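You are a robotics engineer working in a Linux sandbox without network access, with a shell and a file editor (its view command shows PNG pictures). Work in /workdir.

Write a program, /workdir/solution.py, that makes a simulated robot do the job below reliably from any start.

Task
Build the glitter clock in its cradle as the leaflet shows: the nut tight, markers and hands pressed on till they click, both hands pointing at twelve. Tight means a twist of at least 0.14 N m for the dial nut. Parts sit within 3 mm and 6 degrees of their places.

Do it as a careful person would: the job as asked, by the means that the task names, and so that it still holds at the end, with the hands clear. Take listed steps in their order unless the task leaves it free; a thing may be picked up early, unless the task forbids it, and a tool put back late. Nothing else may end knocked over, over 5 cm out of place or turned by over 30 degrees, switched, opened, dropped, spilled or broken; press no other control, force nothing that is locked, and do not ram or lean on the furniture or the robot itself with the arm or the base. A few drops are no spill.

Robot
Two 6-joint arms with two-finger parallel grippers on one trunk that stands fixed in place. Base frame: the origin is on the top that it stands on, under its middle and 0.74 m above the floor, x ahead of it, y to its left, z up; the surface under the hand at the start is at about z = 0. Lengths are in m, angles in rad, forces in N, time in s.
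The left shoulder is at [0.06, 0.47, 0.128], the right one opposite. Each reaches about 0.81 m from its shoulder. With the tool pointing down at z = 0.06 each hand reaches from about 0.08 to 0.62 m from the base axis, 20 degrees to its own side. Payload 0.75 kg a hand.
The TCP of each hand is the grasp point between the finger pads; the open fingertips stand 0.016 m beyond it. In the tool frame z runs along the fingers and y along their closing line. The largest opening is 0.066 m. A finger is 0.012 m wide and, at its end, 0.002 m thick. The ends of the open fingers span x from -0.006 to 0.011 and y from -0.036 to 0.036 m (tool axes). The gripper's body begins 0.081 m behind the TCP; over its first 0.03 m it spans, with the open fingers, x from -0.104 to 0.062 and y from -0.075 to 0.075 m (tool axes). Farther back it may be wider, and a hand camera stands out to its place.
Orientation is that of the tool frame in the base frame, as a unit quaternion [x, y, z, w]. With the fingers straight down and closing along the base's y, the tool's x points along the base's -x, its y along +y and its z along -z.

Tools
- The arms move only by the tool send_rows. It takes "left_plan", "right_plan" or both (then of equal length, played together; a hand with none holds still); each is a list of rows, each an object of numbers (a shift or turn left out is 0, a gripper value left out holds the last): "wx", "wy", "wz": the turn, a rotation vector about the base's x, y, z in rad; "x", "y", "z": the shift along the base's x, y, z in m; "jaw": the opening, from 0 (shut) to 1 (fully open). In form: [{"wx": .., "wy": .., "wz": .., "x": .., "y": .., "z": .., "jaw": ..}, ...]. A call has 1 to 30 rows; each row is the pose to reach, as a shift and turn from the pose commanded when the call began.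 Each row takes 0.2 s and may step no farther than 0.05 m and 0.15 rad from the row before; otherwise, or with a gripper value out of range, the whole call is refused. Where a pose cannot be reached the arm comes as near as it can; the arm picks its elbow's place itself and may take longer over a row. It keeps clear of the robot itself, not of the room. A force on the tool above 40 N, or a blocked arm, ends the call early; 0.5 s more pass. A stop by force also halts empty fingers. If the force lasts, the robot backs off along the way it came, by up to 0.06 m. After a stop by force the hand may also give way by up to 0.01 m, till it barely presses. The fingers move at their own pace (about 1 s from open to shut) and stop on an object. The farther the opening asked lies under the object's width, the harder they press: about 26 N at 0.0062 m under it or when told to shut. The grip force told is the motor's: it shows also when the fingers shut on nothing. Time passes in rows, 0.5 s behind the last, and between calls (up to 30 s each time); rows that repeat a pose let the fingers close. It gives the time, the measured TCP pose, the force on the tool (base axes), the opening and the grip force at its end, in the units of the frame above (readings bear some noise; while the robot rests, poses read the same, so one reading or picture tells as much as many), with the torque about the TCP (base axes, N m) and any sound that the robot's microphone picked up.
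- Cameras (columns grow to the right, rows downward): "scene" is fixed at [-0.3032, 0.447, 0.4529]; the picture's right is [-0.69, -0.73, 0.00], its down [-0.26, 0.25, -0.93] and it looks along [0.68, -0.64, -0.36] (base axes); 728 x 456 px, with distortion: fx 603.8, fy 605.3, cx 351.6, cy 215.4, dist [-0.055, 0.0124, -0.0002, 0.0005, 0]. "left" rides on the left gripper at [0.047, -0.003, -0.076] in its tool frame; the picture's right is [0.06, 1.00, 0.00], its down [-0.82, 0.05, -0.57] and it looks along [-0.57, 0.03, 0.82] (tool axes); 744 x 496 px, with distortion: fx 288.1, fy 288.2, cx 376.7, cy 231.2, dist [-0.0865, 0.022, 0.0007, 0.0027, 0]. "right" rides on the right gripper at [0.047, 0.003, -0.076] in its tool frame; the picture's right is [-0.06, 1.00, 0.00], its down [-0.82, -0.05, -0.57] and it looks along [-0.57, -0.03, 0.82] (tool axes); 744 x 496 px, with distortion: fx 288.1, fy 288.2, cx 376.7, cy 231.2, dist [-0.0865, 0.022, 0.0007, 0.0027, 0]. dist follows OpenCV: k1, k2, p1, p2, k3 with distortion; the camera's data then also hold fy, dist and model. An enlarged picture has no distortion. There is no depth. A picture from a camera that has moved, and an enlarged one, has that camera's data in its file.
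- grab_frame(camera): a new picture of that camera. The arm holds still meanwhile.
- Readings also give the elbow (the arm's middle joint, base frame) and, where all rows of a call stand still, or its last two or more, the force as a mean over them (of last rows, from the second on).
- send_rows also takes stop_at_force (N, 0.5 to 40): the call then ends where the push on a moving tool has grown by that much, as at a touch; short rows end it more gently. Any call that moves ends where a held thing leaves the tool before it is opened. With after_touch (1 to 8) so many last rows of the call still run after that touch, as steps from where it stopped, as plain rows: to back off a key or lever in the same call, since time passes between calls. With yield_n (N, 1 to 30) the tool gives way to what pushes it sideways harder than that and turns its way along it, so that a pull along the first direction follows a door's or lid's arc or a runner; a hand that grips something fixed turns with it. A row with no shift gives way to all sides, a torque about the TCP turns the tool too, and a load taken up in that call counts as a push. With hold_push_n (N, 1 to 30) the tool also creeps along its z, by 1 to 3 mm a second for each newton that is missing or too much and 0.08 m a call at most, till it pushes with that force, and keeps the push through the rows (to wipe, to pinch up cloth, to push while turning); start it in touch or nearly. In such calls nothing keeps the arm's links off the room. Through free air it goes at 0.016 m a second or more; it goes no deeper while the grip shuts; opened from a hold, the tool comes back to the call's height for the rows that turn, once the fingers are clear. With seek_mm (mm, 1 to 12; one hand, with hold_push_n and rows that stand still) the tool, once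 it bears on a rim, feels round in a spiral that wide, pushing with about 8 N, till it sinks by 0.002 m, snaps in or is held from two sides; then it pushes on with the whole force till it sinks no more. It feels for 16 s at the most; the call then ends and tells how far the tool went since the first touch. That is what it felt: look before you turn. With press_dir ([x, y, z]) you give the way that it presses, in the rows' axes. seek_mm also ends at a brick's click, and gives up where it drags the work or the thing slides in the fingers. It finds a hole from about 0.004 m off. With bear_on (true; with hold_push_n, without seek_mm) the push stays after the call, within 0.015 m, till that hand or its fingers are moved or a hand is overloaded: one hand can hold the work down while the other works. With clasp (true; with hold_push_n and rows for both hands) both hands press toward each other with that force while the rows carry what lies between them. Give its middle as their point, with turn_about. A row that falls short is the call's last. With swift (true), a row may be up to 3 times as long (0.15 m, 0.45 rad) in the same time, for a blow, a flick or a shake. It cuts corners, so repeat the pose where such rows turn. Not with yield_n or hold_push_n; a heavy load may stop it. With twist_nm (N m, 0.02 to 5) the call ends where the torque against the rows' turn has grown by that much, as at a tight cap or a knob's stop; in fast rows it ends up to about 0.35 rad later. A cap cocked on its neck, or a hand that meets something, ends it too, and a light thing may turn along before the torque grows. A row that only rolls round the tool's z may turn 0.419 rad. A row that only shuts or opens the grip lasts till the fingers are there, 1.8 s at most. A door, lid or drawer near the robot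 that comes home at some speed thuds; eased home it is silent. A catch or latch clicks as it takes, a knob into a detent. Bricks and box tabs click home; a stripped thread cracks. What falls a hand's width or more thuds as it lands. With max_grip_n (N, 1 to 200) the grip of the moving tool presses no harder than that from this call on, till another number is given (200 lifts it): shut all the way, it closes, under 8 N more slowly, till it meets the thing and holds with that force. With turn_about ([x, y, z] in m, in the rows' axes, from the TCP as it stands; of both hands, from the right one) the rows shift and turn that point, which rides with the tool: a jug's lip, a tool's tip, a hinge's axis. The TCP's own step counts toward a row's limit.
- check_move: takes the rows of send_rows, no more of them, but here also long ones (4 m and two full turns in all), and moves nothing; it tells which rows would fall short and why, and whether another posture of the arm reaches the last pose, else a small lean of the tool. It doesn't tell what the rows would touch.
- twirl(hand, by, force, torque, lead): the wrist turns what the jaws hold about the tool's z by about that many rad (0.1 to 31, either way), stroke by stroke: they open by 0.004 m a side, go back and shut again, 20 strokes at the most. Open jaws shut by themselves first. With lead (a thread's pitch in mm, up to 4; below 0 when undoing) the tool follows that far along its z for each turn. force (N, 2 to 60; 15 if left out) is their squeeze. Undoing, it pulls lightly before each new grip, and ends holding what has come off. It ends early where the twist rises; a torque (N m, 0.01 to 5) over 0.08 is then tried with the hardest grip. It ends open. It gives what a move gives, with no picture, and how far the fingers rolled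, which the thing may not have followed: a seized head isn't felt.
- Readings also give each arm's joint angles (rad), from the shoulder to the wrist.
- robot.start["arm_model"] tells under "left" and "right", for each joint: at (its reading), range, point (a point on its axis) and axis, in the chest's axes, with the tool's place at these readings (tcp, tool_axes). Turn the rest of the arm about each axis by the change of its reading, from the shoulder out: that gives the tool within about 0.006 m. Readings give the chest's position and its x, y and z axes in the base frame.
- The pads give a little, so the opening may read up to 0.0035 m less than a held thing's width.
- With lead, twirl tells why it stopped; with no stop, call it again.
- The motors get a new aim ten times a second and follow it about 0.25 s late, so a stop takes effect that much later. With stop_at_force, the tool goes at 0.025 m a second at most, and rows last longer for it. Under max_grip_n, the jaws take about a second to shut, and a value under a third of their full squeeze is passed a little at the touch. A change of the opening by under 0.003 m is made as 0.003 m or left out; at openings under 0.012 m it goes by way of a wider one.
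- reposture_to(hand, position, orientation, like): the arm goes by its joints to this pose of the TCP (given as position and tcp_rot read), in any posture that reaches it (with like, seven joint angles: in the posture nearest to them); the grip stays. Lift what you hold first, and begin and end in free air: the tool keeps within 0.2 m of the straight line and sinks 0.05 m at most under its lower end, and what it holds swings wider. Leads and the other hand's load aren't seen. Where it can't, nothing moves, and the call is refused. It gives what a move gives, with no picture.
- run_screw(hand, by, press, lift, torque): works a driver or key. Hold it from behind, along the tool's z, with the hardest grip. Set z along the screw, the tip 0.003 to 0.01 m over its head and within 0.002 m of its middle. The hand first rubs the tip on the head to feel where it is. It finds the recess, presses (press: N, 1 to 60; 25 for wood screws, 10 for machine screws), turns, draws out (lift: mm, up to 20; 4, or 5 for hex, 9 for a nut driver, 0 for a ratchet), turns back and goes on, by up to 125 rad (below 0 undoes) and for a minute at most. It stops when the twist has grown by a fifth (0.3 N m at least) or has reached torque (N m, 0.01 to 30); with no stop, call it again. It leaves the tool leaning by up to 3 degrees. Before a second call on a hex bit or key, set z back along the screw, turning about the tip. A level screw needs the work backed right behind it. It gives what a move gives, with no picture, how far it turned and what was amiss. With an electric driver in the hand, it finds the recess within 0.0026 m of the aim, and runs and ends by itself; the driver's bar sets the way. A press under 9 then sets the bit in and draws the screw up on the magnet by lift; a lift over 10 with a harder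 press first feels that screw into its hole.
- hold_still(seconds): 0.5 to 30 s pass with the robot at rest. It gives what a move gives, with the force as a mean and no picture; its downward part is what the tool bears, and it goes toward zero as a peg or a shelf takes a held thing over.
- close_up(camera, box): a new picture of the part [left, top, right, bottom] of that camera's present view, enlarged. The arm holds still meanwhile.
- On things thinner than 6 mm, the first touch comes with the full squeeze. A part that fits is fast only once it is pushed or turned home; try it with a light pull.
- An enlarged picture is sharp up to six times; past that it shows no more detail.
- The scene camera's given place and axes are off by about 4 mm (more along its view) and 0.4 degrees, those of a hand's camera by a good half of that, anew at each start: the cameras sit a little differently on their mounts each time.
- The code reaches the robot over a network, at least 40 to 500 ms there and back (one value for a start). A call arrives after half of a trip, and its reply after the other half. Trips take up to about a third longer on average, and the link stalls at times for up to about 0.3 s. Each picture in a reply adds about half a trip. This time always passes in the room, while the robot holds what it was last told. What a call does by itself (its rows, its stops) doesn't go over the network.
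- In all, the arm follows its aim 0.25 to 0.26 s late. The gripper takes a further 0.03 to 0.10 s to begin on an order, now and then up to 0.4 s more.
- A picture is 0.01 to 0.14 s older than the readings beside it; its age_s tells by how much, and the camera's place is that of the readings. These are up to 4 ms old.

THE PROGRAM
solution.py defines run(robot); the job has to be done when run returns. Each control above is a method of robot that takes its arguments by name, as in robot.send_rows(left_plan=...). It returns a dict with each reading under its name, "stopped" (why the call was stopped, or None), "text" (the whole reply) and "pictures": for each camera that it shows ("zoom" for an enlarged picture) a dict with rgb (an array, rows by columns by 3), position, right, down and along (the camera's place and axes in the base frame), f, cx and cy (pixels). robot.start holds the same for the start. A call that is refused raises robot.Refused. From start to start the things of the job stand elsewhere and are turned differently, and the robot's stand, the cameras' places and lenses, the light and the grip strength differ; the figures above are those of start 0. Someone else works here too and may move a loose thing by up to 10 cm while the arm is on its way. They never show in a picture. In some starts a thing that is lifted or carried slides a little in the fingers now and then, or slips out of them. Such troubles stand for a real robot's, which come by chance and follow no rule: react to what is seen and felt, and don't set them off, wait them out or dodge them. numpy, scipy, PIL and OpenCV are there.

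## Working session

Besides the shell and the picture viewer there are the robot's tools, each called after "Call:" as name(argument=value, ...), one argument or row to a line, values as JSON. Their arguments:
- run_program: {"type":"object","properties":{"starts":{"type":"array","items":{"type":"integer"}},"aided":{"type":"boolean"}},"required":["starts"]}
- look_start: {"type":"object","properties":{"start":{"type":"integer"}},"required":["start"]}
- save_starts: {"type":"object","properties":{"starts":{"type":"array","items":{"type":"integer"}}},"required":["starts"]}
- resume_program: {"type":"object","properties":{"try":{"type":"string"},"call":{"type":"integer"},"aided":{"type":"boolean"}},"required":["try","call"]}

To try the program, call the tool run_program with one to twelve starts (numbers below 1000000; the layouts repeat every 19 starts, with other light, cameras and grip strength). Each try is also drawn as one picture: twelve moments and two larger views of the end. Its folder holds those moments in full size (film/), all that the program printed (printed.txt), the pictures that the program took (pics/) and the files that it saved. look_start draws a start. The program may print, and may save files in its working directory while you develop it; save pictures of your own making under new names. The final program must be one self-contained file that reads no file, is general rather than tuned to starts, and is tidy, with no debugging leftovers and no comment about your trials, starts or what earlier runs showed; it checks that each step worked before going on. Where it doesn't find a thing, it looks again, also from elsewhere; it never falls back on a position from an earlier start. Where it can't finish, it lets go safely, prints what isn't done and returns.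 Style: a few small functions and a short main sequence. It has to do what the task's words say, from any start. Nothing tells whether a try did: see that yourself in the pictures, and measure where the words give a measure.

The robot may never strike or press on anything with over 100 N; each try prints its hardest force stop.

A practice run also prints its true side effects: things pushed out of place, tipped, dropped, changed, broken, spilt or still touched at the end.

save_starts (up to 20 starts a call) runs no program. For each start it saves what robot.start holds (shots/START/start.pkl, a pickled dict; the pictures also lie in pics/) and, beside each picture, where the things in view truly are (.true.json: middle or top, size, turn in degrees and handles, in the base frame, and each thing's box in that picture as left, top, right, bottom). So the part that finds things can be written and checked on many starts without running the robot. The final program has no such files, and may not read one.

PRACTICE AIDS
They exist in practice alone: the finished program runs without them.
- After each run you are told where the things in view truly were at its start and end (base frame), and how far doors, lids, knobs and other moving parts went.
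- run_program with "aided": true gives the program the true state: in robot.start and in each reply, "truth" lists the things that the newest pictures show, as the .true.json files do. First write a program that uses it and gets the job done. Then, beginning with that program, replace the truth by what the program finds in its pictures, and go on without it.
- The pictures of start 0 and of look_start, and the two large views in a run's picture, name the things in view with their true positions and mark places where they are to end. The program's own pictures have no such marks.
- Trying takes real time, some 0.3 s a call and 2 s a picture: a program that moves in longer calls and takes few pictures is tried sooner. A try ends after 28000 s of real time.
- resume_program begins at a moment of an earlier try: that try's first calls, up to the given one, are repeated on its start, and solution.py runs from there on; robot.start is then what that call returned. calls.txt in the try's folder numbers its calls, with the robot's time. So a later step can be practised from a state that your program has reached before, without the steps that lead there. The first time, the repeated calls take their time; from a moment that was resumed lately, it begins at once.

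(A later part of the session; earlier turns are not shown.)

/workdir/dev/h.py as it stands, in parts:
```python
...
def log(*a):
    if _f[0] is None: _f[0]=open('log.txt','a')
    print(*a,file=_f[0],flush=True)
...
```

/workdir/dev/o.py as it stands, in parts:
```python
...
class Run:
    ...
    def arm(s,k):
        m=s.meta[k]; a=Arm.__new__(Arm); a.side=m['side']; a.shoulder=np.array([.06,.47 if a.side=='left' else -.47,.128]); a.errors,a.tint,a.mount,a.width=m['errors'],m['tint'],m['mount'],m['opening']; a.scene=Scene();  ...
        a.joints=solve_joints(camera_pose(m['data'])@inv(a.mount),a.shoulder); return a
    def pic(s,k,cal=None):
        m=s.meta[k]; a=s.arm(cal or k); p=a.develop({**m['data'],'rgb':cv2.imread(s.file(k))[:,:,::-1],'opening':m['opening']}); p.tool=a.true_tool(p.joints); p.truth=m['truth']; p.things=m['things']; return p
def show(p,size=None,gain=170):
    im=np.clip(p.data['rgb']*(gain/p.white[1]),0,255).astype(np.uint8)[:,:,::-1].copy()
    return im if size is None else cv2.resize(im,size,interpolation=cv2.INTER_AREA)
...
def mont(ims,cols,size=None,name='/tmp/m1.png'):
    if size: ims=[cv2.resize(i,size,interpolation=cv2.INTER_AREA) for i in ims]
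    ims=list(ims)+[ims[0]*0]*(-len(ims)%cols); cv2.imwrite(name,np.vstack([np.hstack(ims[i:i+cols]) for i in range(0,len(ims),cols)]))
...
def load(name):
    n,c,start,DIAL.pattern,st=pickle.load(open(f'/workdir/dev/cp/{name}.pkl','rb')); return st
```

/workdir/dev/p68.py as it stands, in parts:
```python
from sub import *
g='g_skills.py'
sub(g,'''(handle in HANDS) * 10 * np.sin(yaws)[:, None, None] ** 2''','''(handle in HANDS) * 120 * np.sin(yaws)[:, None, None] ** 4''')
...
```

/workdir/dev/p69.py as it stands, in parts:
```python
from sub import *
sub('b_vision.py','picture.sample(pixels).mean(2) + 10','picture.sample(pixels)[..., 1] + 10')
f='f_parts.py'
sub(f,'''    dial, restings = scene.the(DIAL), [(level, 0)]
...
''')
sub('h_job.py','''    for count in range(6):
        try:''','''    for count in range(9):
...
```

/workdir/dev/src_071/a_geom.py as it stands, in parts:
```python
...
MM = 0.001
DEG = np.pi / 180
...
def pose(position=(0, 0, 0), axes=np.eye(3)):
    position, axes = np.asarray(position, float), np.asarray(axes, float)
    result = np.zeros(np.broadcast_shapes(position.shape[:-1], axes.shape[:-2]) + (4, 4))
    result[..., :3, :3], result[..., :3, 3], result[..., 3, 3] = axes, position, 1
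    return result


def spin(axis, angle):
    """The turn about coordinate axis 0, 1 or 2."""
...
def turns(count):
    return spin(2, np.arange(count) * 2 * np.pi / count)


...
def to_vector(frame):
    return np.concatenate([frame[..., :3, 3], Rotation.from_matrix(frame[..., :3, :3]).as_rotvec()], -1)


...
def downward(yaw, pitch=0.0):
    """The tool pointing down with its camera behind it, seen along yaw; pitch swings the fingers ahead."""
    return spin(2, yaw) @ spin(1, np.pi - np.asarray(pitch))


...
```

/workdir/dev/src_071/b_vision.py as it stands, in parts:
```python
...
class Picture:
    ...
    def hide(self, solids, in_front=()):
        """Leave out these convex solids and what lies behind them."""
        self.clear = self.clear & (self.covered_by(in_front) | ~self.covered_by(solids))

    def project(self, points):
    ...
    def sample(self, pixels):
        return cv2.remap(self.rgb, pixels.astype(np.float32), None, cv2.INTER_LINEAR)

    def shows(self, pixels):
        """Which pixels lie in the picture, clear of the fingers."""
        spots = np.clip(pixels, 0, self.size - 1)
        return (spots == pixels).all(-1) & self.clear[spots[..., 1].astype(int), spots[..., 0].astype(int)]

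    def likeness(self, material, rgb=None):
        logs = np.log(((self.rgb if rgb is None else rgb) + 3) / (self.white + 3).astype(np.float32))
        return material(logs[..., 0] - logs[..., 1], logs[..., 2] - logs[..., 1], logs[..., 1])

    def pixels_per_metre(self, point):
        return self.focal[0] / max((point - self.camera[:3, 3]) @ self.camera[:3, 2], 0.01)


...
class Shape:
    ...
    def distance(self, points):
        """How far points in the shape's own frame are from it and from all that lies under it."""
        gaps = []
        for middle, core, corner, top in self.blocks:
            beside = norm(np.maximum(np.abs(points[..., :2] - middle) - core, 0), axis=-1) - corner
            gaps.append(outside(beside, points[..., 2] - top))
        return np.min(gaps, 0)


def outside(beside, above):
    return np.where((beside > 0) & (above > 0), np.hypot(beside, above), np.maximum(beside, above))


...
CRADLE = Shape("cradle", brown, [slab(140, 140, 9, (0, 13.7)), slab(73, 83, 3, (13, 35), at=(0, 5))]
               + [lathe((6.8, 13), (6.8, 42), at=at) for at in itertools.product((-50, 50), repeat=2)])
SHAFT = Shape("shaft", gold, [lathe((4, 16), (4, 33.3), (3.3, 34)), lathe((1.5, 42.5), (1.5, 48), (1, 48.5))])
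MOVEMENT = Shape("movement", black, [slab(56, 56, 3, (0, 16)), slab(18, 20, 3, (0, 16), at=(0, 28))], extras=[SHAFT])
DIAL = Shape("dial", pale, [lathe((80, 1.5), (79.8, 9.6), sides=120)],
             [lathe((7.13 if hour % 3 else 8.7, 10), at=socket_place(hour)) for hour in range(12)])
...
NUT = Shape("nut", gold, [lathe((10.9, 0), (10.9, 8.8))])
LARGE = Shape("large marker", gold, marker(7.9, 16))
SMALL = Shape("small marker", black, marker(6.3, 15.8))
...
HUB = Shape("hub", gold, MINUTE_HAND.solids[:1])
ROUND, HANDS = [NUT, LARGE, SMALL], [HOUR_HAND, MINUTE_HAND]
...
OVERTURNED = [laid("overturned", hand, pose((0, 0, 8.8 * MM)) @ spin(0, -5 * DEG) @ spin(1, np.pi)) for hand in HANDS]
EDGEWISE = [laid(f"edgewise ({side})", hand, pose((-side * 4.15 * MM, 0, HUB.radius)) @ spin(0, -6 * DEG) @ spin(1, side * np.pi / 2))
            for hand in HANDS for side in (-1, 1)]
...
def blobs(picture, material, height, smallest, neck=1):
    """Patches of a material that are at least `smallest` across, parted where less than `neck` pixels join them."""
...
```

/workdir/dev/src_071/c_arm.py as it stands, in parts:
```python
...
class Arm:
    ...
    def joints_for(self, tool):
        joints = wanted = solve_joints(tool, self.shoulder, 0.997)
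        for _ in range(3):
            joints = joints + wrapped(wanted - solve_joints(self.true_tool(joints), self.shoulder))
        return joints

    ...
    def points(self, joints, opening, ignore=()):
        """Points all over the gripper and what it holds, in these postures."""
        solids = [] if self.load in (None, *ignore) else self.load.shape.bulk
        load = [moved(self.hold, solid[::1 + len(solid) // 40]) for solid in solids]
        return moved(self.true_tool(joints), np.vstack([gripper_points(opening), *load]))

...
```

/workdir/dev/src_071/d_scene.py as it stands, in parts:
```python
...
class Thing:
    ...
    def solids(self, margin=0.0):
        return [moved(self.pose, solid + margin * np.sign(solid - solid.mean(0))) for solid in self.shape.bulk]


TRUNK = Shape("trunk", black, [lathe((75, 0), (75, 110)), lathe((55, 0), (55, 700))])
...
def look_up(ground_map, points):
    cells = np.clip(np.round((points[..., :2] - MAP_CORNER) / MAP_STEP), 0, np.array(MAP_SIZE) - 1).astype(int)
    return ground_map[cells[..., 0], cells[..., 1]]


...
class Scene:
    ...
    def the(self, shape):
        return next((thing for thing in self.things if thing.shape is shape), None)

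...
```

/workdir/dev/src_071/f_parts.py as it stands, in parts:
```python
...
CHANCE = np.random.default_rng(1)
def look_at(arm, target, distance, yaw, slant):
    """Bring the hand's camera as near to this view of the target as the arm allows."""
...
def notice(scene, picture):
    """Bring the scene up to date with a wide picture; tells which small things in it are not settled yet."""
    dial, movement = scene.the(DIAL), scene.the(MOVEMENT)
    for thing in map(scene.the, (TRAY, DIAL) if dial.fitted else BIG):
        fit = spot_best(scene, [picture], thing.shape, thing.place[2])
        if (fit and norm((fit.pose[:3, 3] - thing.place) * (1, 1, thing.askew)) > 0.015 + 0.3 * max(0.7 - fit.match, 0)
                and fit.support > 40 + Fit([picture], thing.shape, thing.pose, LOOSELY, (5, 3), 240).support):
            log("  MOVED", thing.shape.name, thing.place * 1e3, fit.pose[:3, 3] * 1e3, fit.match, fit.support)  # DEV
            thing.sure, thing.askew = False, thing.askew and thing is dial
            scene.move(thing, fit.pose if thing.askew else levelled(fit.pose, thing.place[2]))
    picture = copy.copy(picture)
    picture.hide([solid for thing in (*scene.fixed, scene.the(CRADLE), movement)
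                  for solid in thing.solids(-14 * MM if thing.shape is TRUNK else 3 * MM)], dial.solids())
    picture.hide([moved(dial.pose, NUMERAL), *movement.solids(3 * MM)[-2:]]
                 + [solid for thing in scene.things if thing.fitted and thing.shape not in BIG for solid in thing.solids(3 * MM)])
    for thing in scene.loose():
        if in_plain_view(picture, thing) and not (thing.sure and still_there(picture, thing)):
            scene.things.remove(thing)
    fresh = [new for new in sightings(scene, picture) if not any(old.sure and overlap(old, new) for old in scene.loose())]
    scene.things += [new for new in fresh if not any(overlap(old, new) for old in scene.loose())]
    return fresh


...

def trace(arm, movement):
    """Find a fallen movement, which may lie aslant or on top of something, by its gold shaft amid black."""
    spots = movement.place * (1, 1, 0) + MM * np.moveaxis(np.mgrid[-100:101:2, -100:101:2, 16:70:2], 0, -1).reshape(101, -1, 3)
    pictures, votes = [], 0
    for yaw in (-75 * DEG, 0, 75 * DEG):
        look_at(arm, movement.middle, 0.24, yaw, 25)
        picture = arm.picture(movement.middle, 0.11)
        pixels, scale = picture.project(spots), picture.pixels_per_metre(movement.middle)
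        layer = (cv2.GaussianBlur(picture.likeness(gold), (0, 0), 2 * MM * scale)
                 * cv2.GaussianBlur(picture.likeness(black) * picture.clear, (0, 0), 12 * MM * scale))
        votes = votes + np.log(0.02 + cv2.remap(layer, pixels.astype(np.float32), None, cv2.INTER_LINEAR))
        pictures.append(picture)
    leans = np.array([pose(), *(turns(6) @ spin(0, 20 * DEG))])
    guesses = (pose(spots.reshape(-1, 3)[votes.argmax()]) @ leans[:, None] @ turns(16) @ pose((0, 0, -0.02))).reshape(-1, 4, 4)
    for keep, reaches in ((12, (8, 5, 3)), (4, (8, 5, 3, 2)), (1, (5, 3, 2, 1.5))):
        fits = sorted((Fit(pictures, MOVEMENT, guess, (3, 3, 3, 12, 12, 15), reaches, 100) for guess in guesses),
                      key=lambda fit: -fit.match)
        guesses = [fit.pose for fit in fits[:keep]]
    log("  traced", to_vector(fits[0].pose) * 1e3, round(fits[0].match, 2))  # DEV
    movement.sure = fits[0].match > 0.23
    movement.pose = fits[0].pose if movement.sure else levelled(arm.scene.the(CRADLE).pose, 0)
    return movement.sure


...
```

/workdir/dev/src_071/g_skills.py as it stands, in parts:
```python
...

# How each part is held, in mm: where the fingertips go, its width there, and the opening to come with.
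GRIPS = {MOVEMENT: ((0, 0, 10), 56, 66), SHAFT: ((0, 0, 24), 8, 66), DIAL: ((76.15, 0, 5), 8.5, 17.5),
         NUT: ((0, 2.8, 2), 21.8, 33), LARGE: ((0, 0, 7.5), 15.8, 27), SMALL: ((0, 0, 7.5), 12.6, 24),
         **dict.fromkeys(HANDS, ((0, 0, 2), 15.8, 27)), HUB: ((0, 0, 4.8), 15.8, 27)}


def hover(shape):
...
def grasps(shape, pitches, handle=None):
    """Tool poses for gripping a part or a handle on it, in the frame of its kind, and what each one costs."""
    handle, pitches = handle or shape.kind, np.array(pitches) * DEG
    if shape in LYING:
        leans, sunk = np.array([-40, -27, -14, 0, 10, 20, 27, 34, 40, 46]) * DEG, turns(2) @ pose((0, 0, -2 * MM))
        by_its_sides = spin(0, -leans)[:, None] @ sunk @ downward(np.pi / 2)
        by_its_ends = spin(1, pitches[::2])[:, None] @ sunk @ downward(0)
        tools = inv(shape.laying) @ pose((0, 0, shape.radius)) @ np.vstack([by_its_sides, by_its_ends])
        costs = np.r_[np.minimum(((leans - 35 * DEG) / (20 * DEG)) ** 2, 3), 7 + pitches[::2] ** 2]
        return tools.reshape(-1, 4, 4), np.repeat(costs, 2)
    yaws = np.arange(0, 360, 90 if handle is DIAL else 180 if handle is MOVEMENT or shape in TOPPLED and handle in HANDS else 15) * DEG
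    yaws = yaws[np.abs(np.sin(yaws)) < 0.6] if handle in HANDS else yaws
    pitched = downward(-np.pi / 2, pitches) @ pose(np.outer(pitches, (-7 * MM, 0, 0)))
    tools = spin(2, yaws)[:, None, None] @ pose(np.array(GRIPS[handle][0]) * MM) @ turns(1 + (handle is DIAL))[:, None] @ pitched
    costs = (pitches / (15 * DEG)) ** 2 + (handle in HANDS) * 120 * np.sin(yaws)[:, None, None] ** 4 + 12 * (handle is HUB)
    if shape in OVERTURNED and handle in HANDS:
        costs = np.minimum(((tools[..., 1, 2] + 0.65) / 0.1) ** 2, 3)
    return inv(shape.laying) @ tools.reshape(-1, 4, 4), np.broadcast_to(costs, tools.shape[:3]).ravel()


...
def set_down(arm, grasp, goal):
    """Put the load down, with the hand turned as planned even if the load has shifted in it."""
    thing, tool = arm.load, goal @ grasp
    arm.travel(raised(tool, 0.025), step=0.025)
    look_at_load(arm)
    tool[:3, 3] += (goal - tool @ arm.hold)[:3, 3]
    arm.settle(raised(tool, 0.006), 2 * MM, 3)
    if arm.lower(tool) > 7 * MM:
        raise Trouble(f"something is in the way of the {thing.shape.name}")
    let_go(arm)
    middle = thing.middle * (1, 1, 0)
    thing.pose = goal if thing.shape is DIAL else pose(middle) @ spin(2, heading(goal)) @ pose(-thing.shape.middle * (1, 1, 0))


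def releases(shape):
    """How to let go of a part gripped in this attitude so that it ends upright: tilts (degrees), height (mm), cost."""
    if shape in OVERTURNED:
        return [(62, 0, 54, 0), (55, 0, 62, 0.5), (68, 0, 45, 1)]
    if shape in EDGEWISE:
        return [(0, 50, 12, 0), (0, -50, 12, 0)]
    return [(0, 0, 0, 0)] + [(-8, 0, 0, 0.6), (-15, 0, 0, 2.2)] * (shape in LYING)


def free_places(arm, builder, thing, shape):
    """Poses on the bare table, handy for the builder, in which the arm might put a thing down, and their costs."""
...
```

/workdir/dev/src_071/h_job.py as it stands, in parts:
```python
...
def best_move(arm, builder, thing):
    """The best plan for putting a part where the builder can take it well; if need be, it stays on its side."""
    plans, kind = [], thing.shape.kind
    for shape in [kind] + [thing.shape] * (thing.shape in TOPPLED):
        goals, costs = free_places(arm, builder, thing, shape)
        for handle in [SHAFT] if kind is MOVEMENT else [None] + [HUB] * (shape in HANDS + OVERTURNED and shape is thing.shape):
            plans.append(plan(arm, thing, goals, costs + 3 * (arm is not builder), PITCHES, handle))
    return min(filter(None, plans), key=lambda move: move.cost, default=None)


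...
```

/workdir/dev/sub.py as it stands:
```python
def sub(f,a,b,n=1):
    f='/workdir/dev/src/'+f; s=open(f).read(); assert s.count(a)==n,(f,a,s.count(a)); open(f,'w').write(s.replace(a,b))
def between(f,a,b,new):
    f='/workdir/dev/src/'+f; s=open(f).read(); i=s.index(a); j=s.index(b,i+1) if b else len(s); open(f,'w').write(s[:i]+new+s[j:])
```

View /tmp/m1.png

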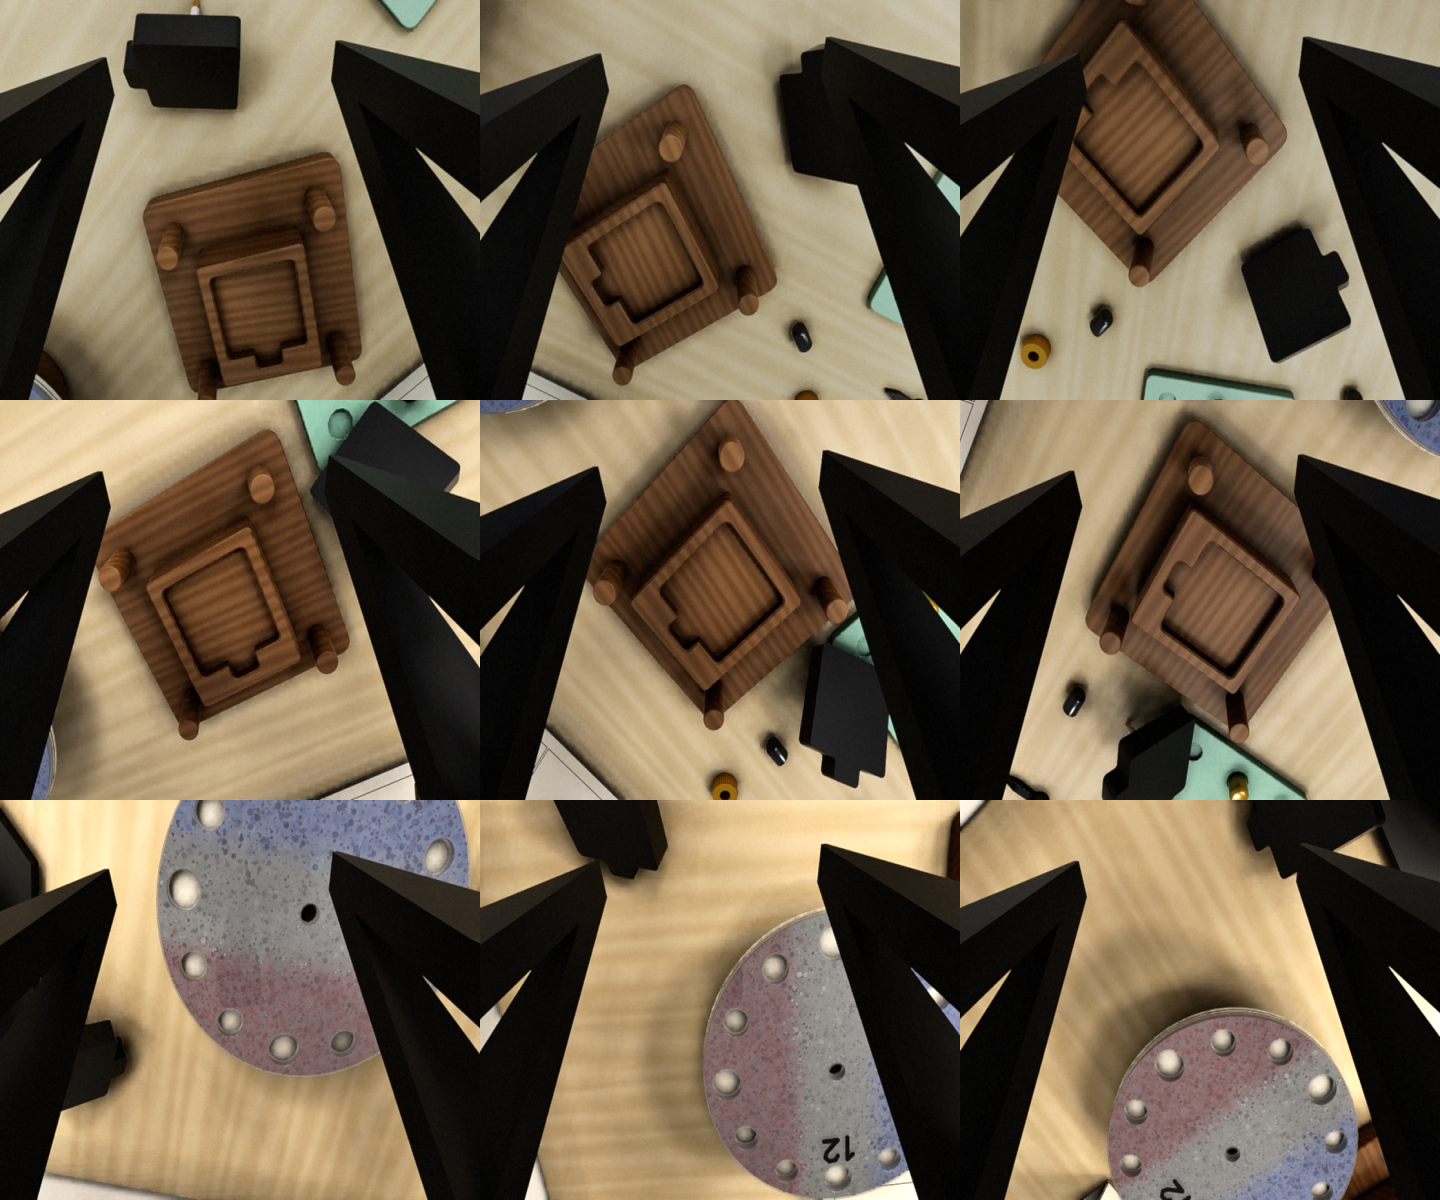

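```bash
cd /workdir/dev; python3 - <<'EOF'
from sub import *
sub('b_vision.py','''        """How far points in the shape's own frame are from it and from all that lies under it."""''',
'''        """How far points in the shape's own frame are from it and from what it may stand on."""''')
sub('b_vision.py','''outside(beside, points[..., 2] - top))''','''outside(beside, np.maximum(points[..., 2] - top, -0.06 - points[..., 2])))''')
sub('f_parts.py','''    picture = copy.copy(picture)
    picture.hide([solid for thing in (*scene.fixed, scene.the(CRADLE), movement)
                  for solid in thing.solids(-14 * MM if thing.shape is TRUNK else 3 * MM)], dial.solids())
''','''    picture = copy.copy(picture)
    picture.hide([solid for thing in scene.fixed for solid in thing.solids(-14 * MM if thing.shape is TRUNK else 3 * MM)],
                 dial.solids())
    for blob in blobs(picture, black, 0.025, 0.035, 9) if movement.askew and not movement.sure else []:
        if blob.whole and blob.length < 0.1 and min(look_up(scene.room, blob.middle), look_up(scene.cloth, blob.middle)) > 0.02:
            log("  HEAP", blob.middle * 1e3, blob.width * 1e3, blob.length * 1e3)  # DEV
            movement.pose = pose((*blob.middle, 0))
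    picture.hide(scene.the(CRADLE).solids(3 * MM) + movement.solids(3 * MM), dial.solids())
''')
between('f_parts.py','def trace(arm, movement):','    for keep, reaches in','''def trace(arm, movement):
    """Find a fallen movement: if it lies aslant, by its gold shaft amid black; if it has tumbled over, by its body."""
    spots = movement.place * (1, 1, 0) + MM * np.moveaxis(np.mgrid[-100:101:2, -100:101:2, 16:70:2], 0, -1).reshape(101, -1, 3)
    pictures, votes = [], 0
    for yaw in CHANCE.uniform(-10, 10) + np.array([-75, 0, 75]):
        look_at(arm, movement.middle, 0.24, yaw * DEG, 25)
        picture = arm.picture(movement.middle, 0.11)
        pixels, scale = picture.project(spots), picture.pixels_per_metre(movement.middle)
        body = cv2.GaussianBlur(picture.likeness(black) * picture.clear, (0, 0), 12 * MM * scale)
        layers = np.dstack([body * cv2.GaussianBlur(picture.likeness(gold), (0, 0), 2 * MM * scale), body])
        votes = votes + np.log(0.02 + cv2.remap(layers, pixels.astype(np.float32), None, cv2.INTER_LINEAR))
        pictures.append(picture)
    shaft, body = pose(spots.reshape(-1, 3)[votes.reshape(-1, 2).argmax(0)])
    aslant = shaft @ np.array([pose(), *(turns(6) @ spin(0, 20 * DEG))])[:, None] @ turns(16) @ pose((0, 0, -0.02))
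    tumbled = body @ turns(16)[:, None, None] @ spin(0, np.array([90, 133]) * DEG)[:, None] @ turns(4) @ pose((0, 0, -0.008))
    guesses = np.vstack([aslant.reshape(-1, 4, 4), tumbled.reshape(-1, 4, 4)])
''')
sub('g_skills.py','''# How each part is held, in mm: where the fingertips go, its width there, and the opening to come with.
GRIPS = {MOVEMENT: ((0, 0, 10), 56, 66), SHAFT: ((0, 0, 24), 8, 66), DIAL: ((76.15, 0, 5), 8.5, 17.5),
         NUT: ((0, 2.8, 2), 21.8, 33), LARGE: ((0, 0, 7.5), 15.8, 27), SMALL: ((0, 0, 7.5), 12.6, 24),
''','''# How each part is held, in mm: where the fingertips go, its width there, and the opening to come with.
EDGE = "edge of the movement"
GRIPS = {MOVEMENT: ((0, 0, 10), 56, 66), SHAFT: ((0, 0, 24), 8, 66), EDGE: ((0, 16, 8), 56, 66),
         DIAL: ((76.15, 0, 5), 8.5, 17.5), NUT: ((0, 2.8, 2), 21.8, 33),
         LARGE: ((0, 0, 7.5), 15.8, 27), SMALL: ((0, 0, 7.5), 12.6, 24),
''')
sub('g_skills.py','''    yaws = np.arange(0, 360, 90 if handle is DIAL''','''    if handle is EDGE:
        edgeways = pose(np.array(GRIPS[EDGE][0]) * MM) @ downward(-np.pi / 2, np.pi / 2 + pitches)[:, None] @ turns(2)
        return (turns(4)[:, None, None] @ edgeways).reshape(-1, 4, 4), np.tile(np.repeat((pitches / (25 * DEG)) ** 2, 2), 4)
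    yaws = np.arange(0, 360, 90 if handle is DIAL''')
sub('g_skills.py','''    if shape in EDGEWISE:
        return [(0, 50, 12, 0), (0, -50, 12, 0)]
''','''    if shape in EDGEWISE:
        return [(0, 50, 12, 0), (0, -50, 12, 0)]
    if shape is MOVEMENT:
        return [(0, 0, 0, 0)] + [(x * tilt, y * tilt, 2, cost) for tilt, cost in ((50, 8), (62, 9), (90, 18), (128, 26))
                                 for x, y in ((1, 0), (-1, 0), (0, 1), (0, -1))]
''')
sub('g_skills.py','''    middle = thing.middle * (1, 1, 0)
    thing.pose = goal if''','''    middle, thing.askew = thing.middle * (1, 1, 0), thing.shape is MOVEMENT and goal[2, 2] < 0.3
    thing.pose = goal if''')
sub('h_job.py','''        for handle in [SHAFT] if kind is MOVEMENT else [None] + [HUB] * (shape in HANDS + OVERTURNED and shape is thing.shape):
''','''        handles = [None] + [HUB] * (shape in HANDS + OVERTURNED and shape is thing.shape)
        for handle in [SHAFT if thing.pose[2, 2] > 0.6 else EDGE] if kind is MOVEMENT else handles:
''')
EOF
sed -n '/^def trace/,/^def measure/p' src/f_parts.py | tail -14
cat > t1.py <<'EOF'
from o import *
import f_parts,time
cv2.setNumThreads(1)
for n,ks,wide,cp in (('070_start50',(37,38,39),range(29,37),'070_start50_s00'),('070_start51',(37,38,39),range(29,37),'070_start51_s00'),('068_start44',(65,66,67),range(57,65),'068_start44_s00')):
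    r=Run(n); st=load(cp); R=st['R']; m=R.scene.the(MOVEMENT); m.pose=[p for nme,p in r.meta[ks[0]]['things'] if nme=='movement'][0]; m.askew,m.sure=True,False
    print(n,[(t['centre'],t.get('tilt'),t.get('yaw')) for k in ks for t in r.meta[k]['truth'] if 'movement' in t['name']][:1])
    for k in wide: notice(R.scene,r.pic(k))
    print(m.place*1e3,m.askew)
    Q=list(ks); R.picture=lambda *a,**k: r.pic(Q.pop(0)); f_parts.look_at=lambda *a:None
    t=time.time(); trace(R,m); print('tilt',np.arccos(m.pose[2,2])/DEG,m.middle*1e3,round(time.time()-t,1))
    if m.sure:
        t=time.time(); mv=best_move(R,R,m); print(round(time.time()-t,1), mv and (mv.cost,np.round(to_vector(mv.grasp),3),np.round(mv.goal[:3,3],3),np.arccos(mv.goal[2,2])/DEG,np.round(R.joints_for(m.pose@mv.grasp),2),np.round(R.joints_for(mv.goal@mv.grasp),2)))
EOF
python3 t1.py
```

```text
    aslant = shaft @ np.array([pose(), *(turns(6) @ spin(0, 20 * DEG))])[:, None] @ turns(16) @ pose((0, 0, -0.02))
    tumbled = body @ turns(16)[:, None, None] @ spin(0, np.array([90, 133]) * DEG)[:, None] @ turns(4) @ pose((0, 0, -0.008))
    guesses = np.vstack([aslant.reshape(-1, 4, 4), tumbled.reshape(-1, 4, 4)])
    for keep, reaches in ((12, (8, 5, 3)), (4, (8, 5, 3, 2)), (1, (5, 3, 2, 1.5))):
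        fits = sorted((Fit(pictures, MOVEMENT, guess, (3, 3, 3, 12, 12, 15), reaches, 100) for guess in guesses),
                      key=lambda fit: -fit.match)
        guesses = [fit.pose for fit in fits[:keep]]
    log("  traced", to_vector(fits[0].pose) * 1e3, round(fits[0].match, 2))  # DEV
    movement.sure = fits[0].match > 0.23
    movement.pose = fits[0].pose if movement.sure else levelled(arm.scene.the(CRADLE).pose, 0)
    return movement.sure


def measure(arm, thing):
070_start50 [([0.266, -0.267, 0.016], 129, -52.0)]
  HEAP [ 284.0602 -278.9625] 73.75015318393707 79.60174232721329
  HEAP [ 282.7549 -278.5952] 45.83975300192833 73.20598512887955
  HEAP [ 281.4521 -278.6154] 42.02660918235779 70.72163373231888
[ 281.4521 -278.6154    0.    ] True
  traced [  289.888   -287.0085    23.8796 -2190.4569  1070.4166  1196.9052] 0.33
tilt 122.66244341130579 [ 281.8101 -284.7593   19.5564] 5.4
  plan movement right 9.0 0.0
15.3 (np.float64(9.022104489063079), array([-0.016,  0.   ,  0.008,  0.   ,  1.745, -0.   ]), array([ 0.334, -0.221,  0.023]), np.float64(50.0), array([ 1.18,  0.24,  0.56, -0.62,  1.28, -0.69]), array([ 1.03,  0.14,  0.54, -0.63,  0.92,  1.8 ]))
070_start51 [([0.261, -0.076, 0.022], 139, 116.0)]
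[ 274.6521 -182.6306    0.    ] True
  traced [  245.5236   -79.4174    21.3272   379.5504 -1608.102    327.7286] 0.15
tilt 0.0 [ 266.9426 -195.5161    8.    ] 5.1
068_start44 [([0.192, -0.528, 0.016], 137, 78.0)]
  MOVED cradle [ 269.0304 -197.6946    0.    ] [ 291.0256 -254.3718    1.1633] 1.0220314370324903 100.15908082918405
  HEAP [ 295.7591 -202.0225] 24.311285465955734 85.69289743900299
  HEAP [ 295.0059 -252.6458] 62.98918277025223 73.28270375728607
[ 295.0059 -252.6458    0.    ] True
  traced [  283.9169  -305.9172    26.0986 -1499.5018   950.4492  1516.7058] 0.21
tilt 0.0 [ 286.0262 -254.2946    8.    ] 5.0
```

```bash
cd /workdir/dev; sed -n 108,152p /workdir/runs/068_start44/log.txt | cut -c1-130; cat > t2.py <<'EOF'
from o import *
ims=[]
for n,ks in (('070_start51',(29,31,32,33,34,35)),('068_start44',(68,69,70,71,72,74))):
    r=Run(n)
    for k in ks:
        p=r.pic(k); im=show(p); m=((p.likeness(black)>.5)&p.clear).astype(np.uint8)
        cv2.drawContours(im,cv2.findContours(m,cv2.RETR_EXTERNAL,cv2.CHAIN_APPROX_NONE)[0],-1,(0,255,0),1); cv2.putText(im,str(k),(5,25),0,1,(0,0,255),2); ims.append(im)
        print(n,k,[(np.round(b.middle*1e3),round(b.width*1e3),round(b.length*1e3),b.whole) for b in blobs(p,black,.025,.035,9)])
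mont(ims,3,(600,400))
EOF
python3 t2.py
```

```text
   adjust [  0.2   0.3   0.2]
  pic 53 call 125 t 226.2
  view [ -0.3   0.9   0.0   2.0   1.9  -1.6] 0.96
   adjust [  0.1   0.2   0.2   0.3]
  pic 54 call 127 t 230.5
  view [  0.1   1.3   0.5 -11.3  -1.2   0.7] 0.84
   adjust [  0.4   0.8   0.8   0.5   2.1]
  pic 55 call 129 t 234.8
  view [ -0.8  -0.8  -0.1   2.8   3.4  -2.9] 0.91
   adjust [  0.4   0.6   0.7   0.8   2.5   0.9]
  pic 56 call 131 t 237.4
  view [ -0.5   0.1  -0.1   3.4   0.1  -2.7] 0.96
   adjust [  0.4   0.6   0.7   0.7   2.6   0.9   0.6]
  pic 57 call 133 t 240.6
  view [  0.1   0.4   0.1  -4.5   3.2  -0.2] 0.93
   adjust [  0.2   0.3   0.3   0.4   0.4   0.2   0.6]
  offset [ -1.9  -2.6]
  pic 58 call 135 t 245.5
  pic 59 call 137 t 247.6
  pic 60 call 139 t 250.1
STEP the movement 2 t 253.4 call 140
  pic 61 call 142 t 256.2
  pic 62 call 143 t 256.2
  pic 63 call 145 t 261.1
  pic 64 call 146 t 261.1
  measured cradle [291.4 -254.4   0.3] -91.0 0.7
  pic 65 call 149 t 269.1
  pic 66 call 151 t 272.7
  pic 67 call 153 t 275.9
  traced [217.2 -544.7  -3.2 408.4 -177.0 2310.4] 0.04
TROUBLE the movement the movement cannot be made out
  pic 68 call 155 t 282.1
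  pic 69 call 157 t 284.2
  pic 70 call 159 t 287.1
  pic 71 call 161 t 289.4
  pic 72 call 163 t 291.8
  pic 73 call 165 t 294.7
  pic 74 call 167 t 296.9
  pic 75 call 169 t 299.0
STEP the movement 3 t 299.0 call 169
  pic 76 call 171 t 305.8
  pic 77 call 173 t 309.4
  pic 78 call 175 t 313.0
  traced [301.5 -157.1  45.1 416.2  53.5 -2224.5] 0.01
TROUBLE the movement the movement cannot be made out
070_start51 29 [(array([ 785., -471.]), 278, 574, np.False_), (array([ 335., -206.]), 20, 129, np.False_), (array([ 322., -405.]), 22, 117, np.False_)]
070_start51 31 [(array([470., -78.]), 27, 82, np.True_), (array([ 269., -153.]), 134, 234, np.False_), (array([  3., -15.]), 78, 131, np.False_), (array([ 268., -398.]), 147, 178, np.False_)]
070_start51 32 [(array([264., 238.]), 226, 248, np.False_), (array([43.,  2.]), 26, 113, np.False_), (array([ 501., -295.]), 73, 114, np.False_), (array([ 256., -149.]), 124, 238, np.False_), (array([ 282., -365.]), 78, 178, np.False_)]
070_start51 33 [(array([328., 230.]), 104, 243, np.False_), (array([ 495., -296.]), 72, 93, np.True_), (array([-31.,  50.]), 103, 263, np.False_), (array([ 270., -149.]), 136, 232, np.True_)]
070_start51 34 [(array([ 839., -177.]), 29, 65, np.True_), (array([264., 232.]), 209, 229, np.False_), (array([474., -87.]), 36, 73, np.True_)]
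070_start51 35 [(array([291., 238.]), 173, 221, np.False_), (array([501., -91.]), 85, 91, np.True_), (array([-21.,  32.]), 63, 212, np.False_), (array([ 270., -105.]), 78, 124, np.False_)]
068_start44 68 [(array([ 623., -537.]), 59, 227, np.False_), (array([ 377., -369.]), 123, 277, np.False_)]
068_start44 69 [(array([ 618., -626.]), 42, 52, np.True_), (array([ 619., -536.]), 24, 106, np.True_), (array([ 739., -395.]), 89, 432, np.False_), (array([ 318., -363.]), 158, 296, np.False_), (array([ 200., -537.]), 63, 78, np.False_)]
068_start44 70 [(array([ 497., -293.]), 50, 96, np.False_), (array([ 296., -240.]), 93, 98, np.False_), (array([ 254., -293.]), 81, 139, np.False_), (array([ 46., -39.]), 45, 92, np.False_), (array([ 328., -433.]), 141, 179, np.False_)]
068_start44 71 [(array([265., 230.]), 226, 237, np.False_), (array([ 230., -255.]), 33, 134, np.False_), (array([ 295., -331.]), 44, 99, np.True_), (array([ 363., -409.]), 125, 175, np.False_)]
068_start44 72 [(array([358., 165.]), 27, 101, np.False_), (array([ 492., -330.]), 35, 83, np.False_), (array([-5., 10.]), 102, 176, np.False_), (array([ 290., -259.]), 136, 141, np.False_), (array([ 372., -402.]), 93, 176, np.False_)]
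068_start44 74 [(array([336., 232.]), 91, 223, np.False_), (array([15., 24.]), 42, 149, np.False_), (array([ 498., -303.]), 34, 99, np.False_)]
```

View /tmp/m1.png

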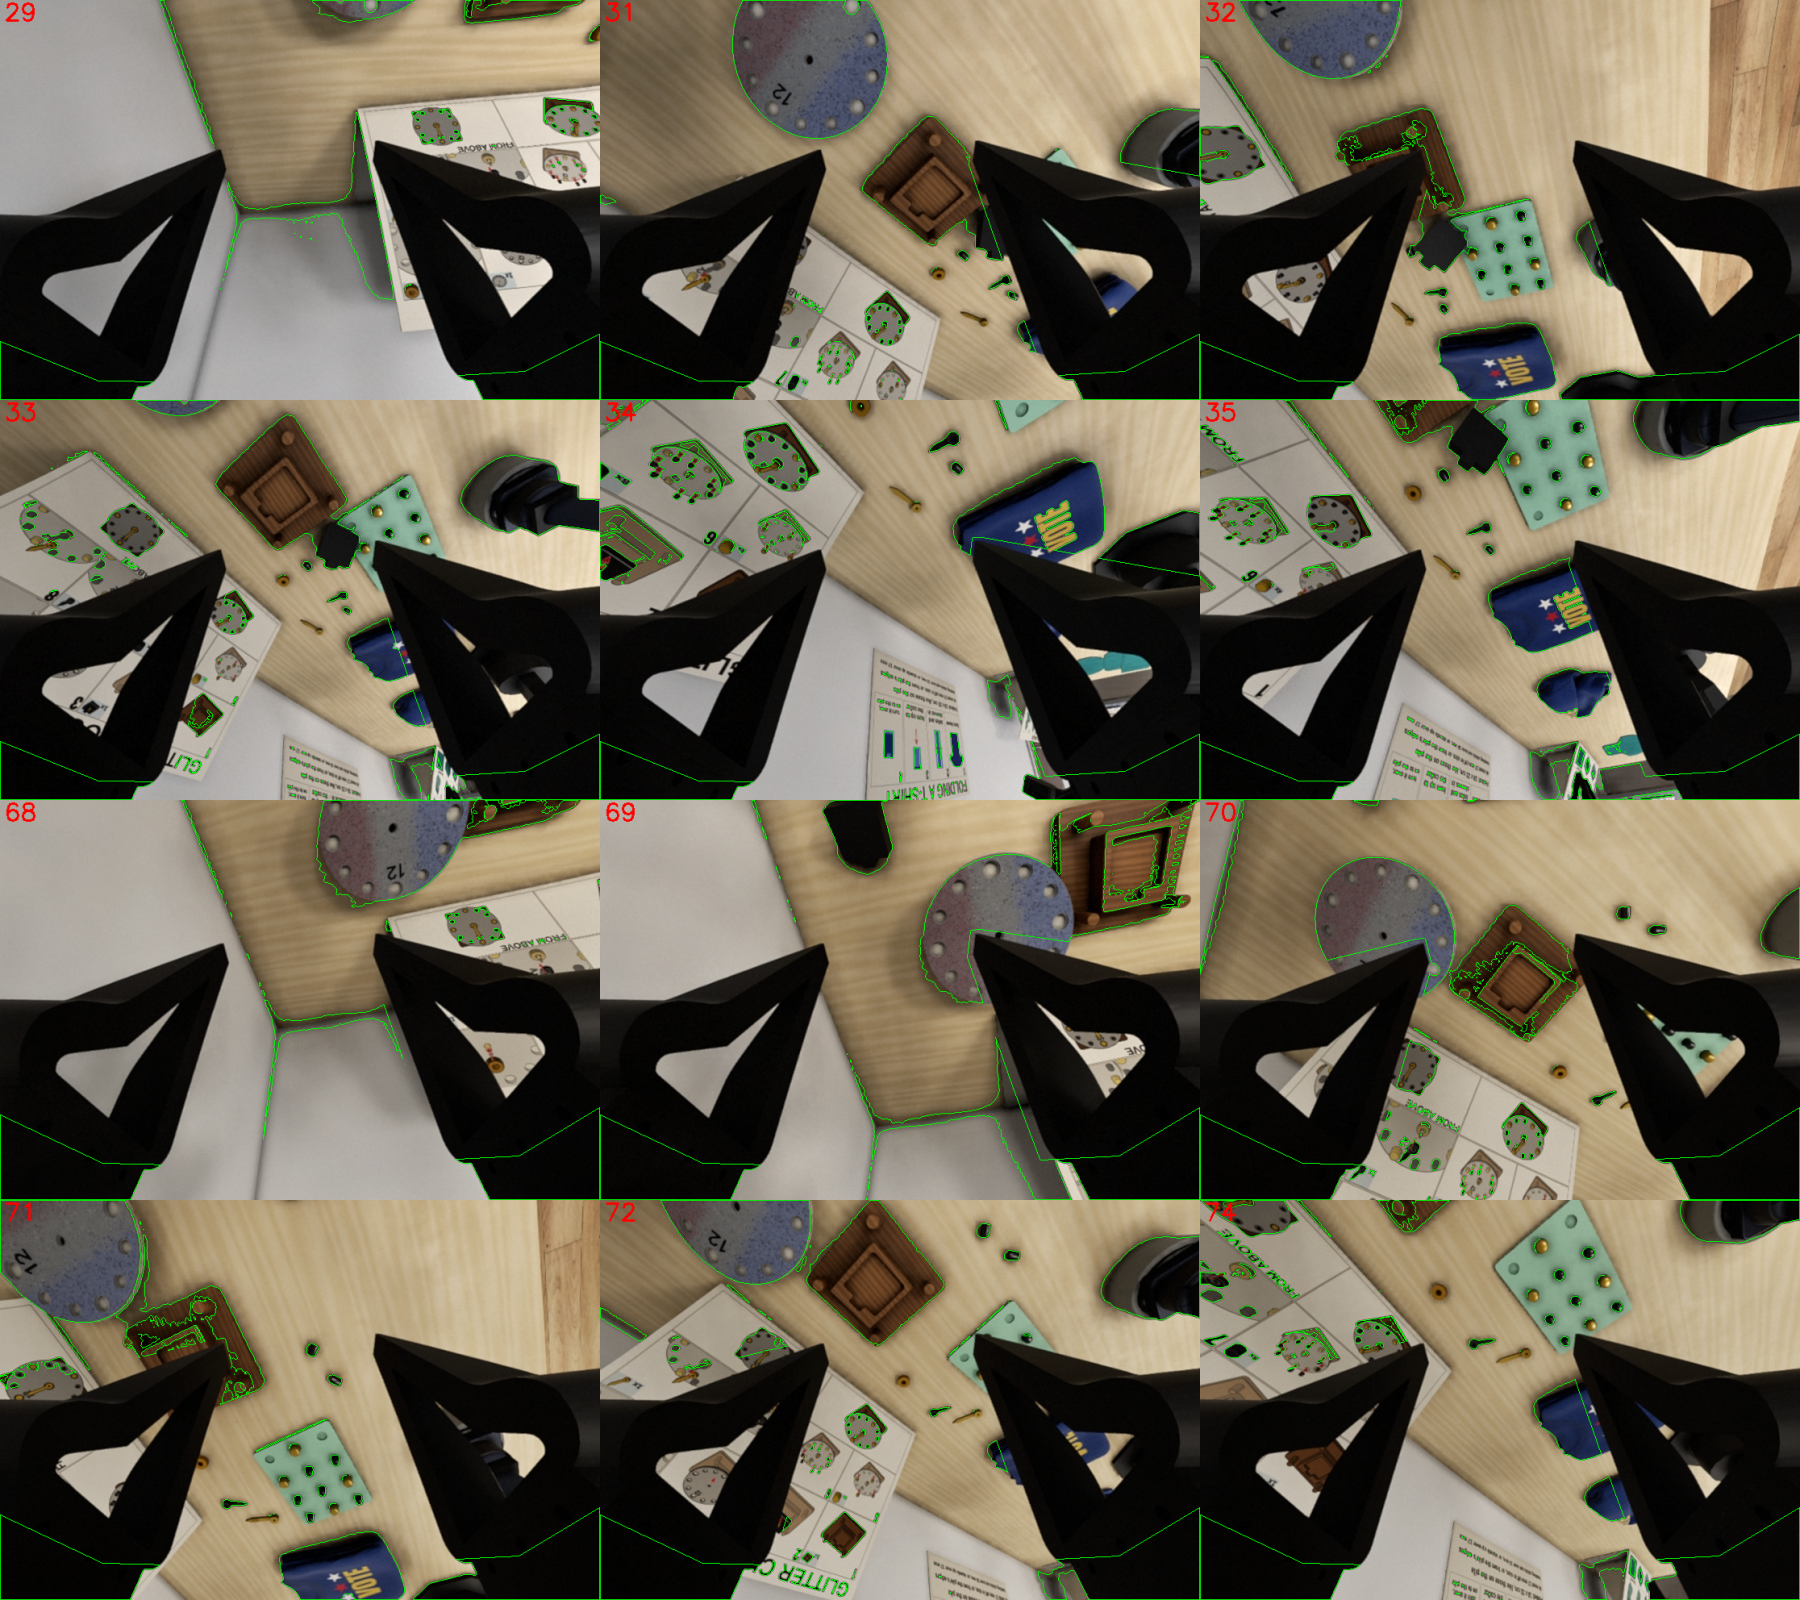

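```bash
cd /workdir/dev; cat > t3.py <<'EOF'
from o import *
def logs(p,P): 
    uv=p.project(P); ok=p.shows(uv)
    if ok.mean()<.8 or (P[0]-p.camera[:3,3])@p.camera[:3,2]<.05: return None
    return np.round(np.median(p.likeness(lambda r,b,l:np.dstack([r,b,l]),p.sample(uv[ok][None]))[0],0),2)
D=MM*np.array([(x,y,0) for x in(-6,0,6) for y in (-6,0,6)])
for n,ks,m in (('070_start50',range(29,40),(.282,-.282,.025)),('070_start51',range(29,40),(.25,-.07,.028)),('068_start44',range(65,76),(.2,-.538,.025)),('070_start54',range(1,9),None),('070_start57',range(1,9),None),('070_start46',range(1,9),None),('070_start65',range(1,9),None),('070_start53',range(1,9),None)):
    r=Run(n); th=dict(r.meta[max(ks[-1],19)]['things']); out=[]
    for k in ks:
        p=r.pic(k,max(ks[-1],19))
        out.append([logs(p,D+(m if m else (th['movement']@pose((0,-.016,.016)))[:3,3])),logs(p,D+th['cradle'][:3,3]+(0,0,.03)),logs(p,D+th['dial'][:3,3]+(0.02,0,.01))])
    print(n)
    for i,nm in enumerate(('mov','cradle','dial')): print('  ',nm,*[o[i] for o in out if o[i] is not None])
EOF
python3 t3.py
```

```text
070_start50
   mov [-0.01  0.04 -2.48] [ 0.17 -0.08 -2.83] [ 0.05 -0.03 -1.41] [ 0.17 -0.23 -2.34] [ 0.22 -0.12 -2.55] [-0.03  0.09 -2.33]
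   cradle [ 0.3  -0.32 -0.7 ] [ 0.34 -0.37 -0.94] [ 0.33 -0.35 -0.92] [ 0.33 -0.37 -0.9 ] [ 0.32 -0.34 -0.83] [ 0.29 -0.3  -0.66]
   dial [-0.08  0.17 -0.44] [-0.08  0.17 -0.42]
070_start51
   mov [-0.09  0.22 -1.62] [-0.11  0.24 -2.  ] [-0.09  0.22 -2.21] [-0.09  0.23 -1.63] [-0.09  0.17 -1.9 ]
   cradle [ 0.26 -0.2  -0.57] [ 0.3  -0.28 -0.88] [ 0.3  -0.29 -0.94] [ 0.31 -0.3  -0.83] [ 0.3 -0.3 -0.8] [ 0.2  -0.11 -0.54]
   dial [-0.11  0.24 -0.38] [-0.12  0.24 -0.59]
068_start44
   mov [ 0.05  0.1  -2.25] [-0.03  0.12 -2.61]
   cradle [ 0.3  -0.25 -0.66] [ 0.33 -0.34 -0.88] [ 0.34 -0.34 -0.91]
   dial [-0.08  0.21 -0.2 ] [-0.08  0.21 -0.14] [-0.08  0.22 -0.51] [-0.08  0.22 -0.65] [-0.09  0.22 -0.61]
070_start54
   mov [-0.09  0.19 -1.23] [-0.09  0.2  -2.01]
   cradle [ 0.26 -0.25 -0.74] [ 0.31 -0.31 -0.9 ] [ 0.31 -0.32 -0.92]
   dial [-0.11  0.21 -0.54] [-0.11  0.22 -0.52]
070_start57
   mov [-0.05  0.21 -1.  ] [-0.06  0.21 -1.49]
   cradle [ 0.31 -0.27 -0.93] [ 0.34 -0.33 -1.  ]
   dial [-0.1   0.23 -0.58] [-0.09  0.24 -0.55] [-0.1   0.23 -0.66]
070_start46
   mov [-0.08  0.2  -2.02] [-0.08  0.19 -1.71]
   cradle [ 0.3  -0.29 -0.82] [ 0.32 -0.33 -0.87] [ 0.33 -0.35 -0.99] [ 0.32 -0.33 -0.97]
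   dial [-0.1   0.21 -0.55] [-0.1   0.21 -0.47] [-0.1   0.21 -0.57] [-0.1   0.21 -0.61]
070_start65
   mov [-0.06  0.2  -2.13] [-0.08  0.2  -1.82]
   cradle [ 0.3  -0.28 -0.86] [ 0.33 -0.35 -1.  ] [ 0.34 -0.33 -1.06] [ 0.32 -0.34 -1.03]
   dial [-0.11  0.24 -0.6 ] [-0.12  0.25 -0.56] [-0.11  0.25 -0.62] [-0.11  0.25 -0.67]
070_start53
   mov [-0.11  0.29 -2.04] [-0.1   0.23 -1.63]
   cradle [ 0.28 -0.22 -0.85] [ 0.3  -0.25 -0.86] [ 0.31 -0.28 -1.01] [ 0.3  -0.29 -0.98]
   dial [-0.13  0.25 -0.59] [-0.12  0.26 -0.56] [-0.13  0.26 -0.62]
```

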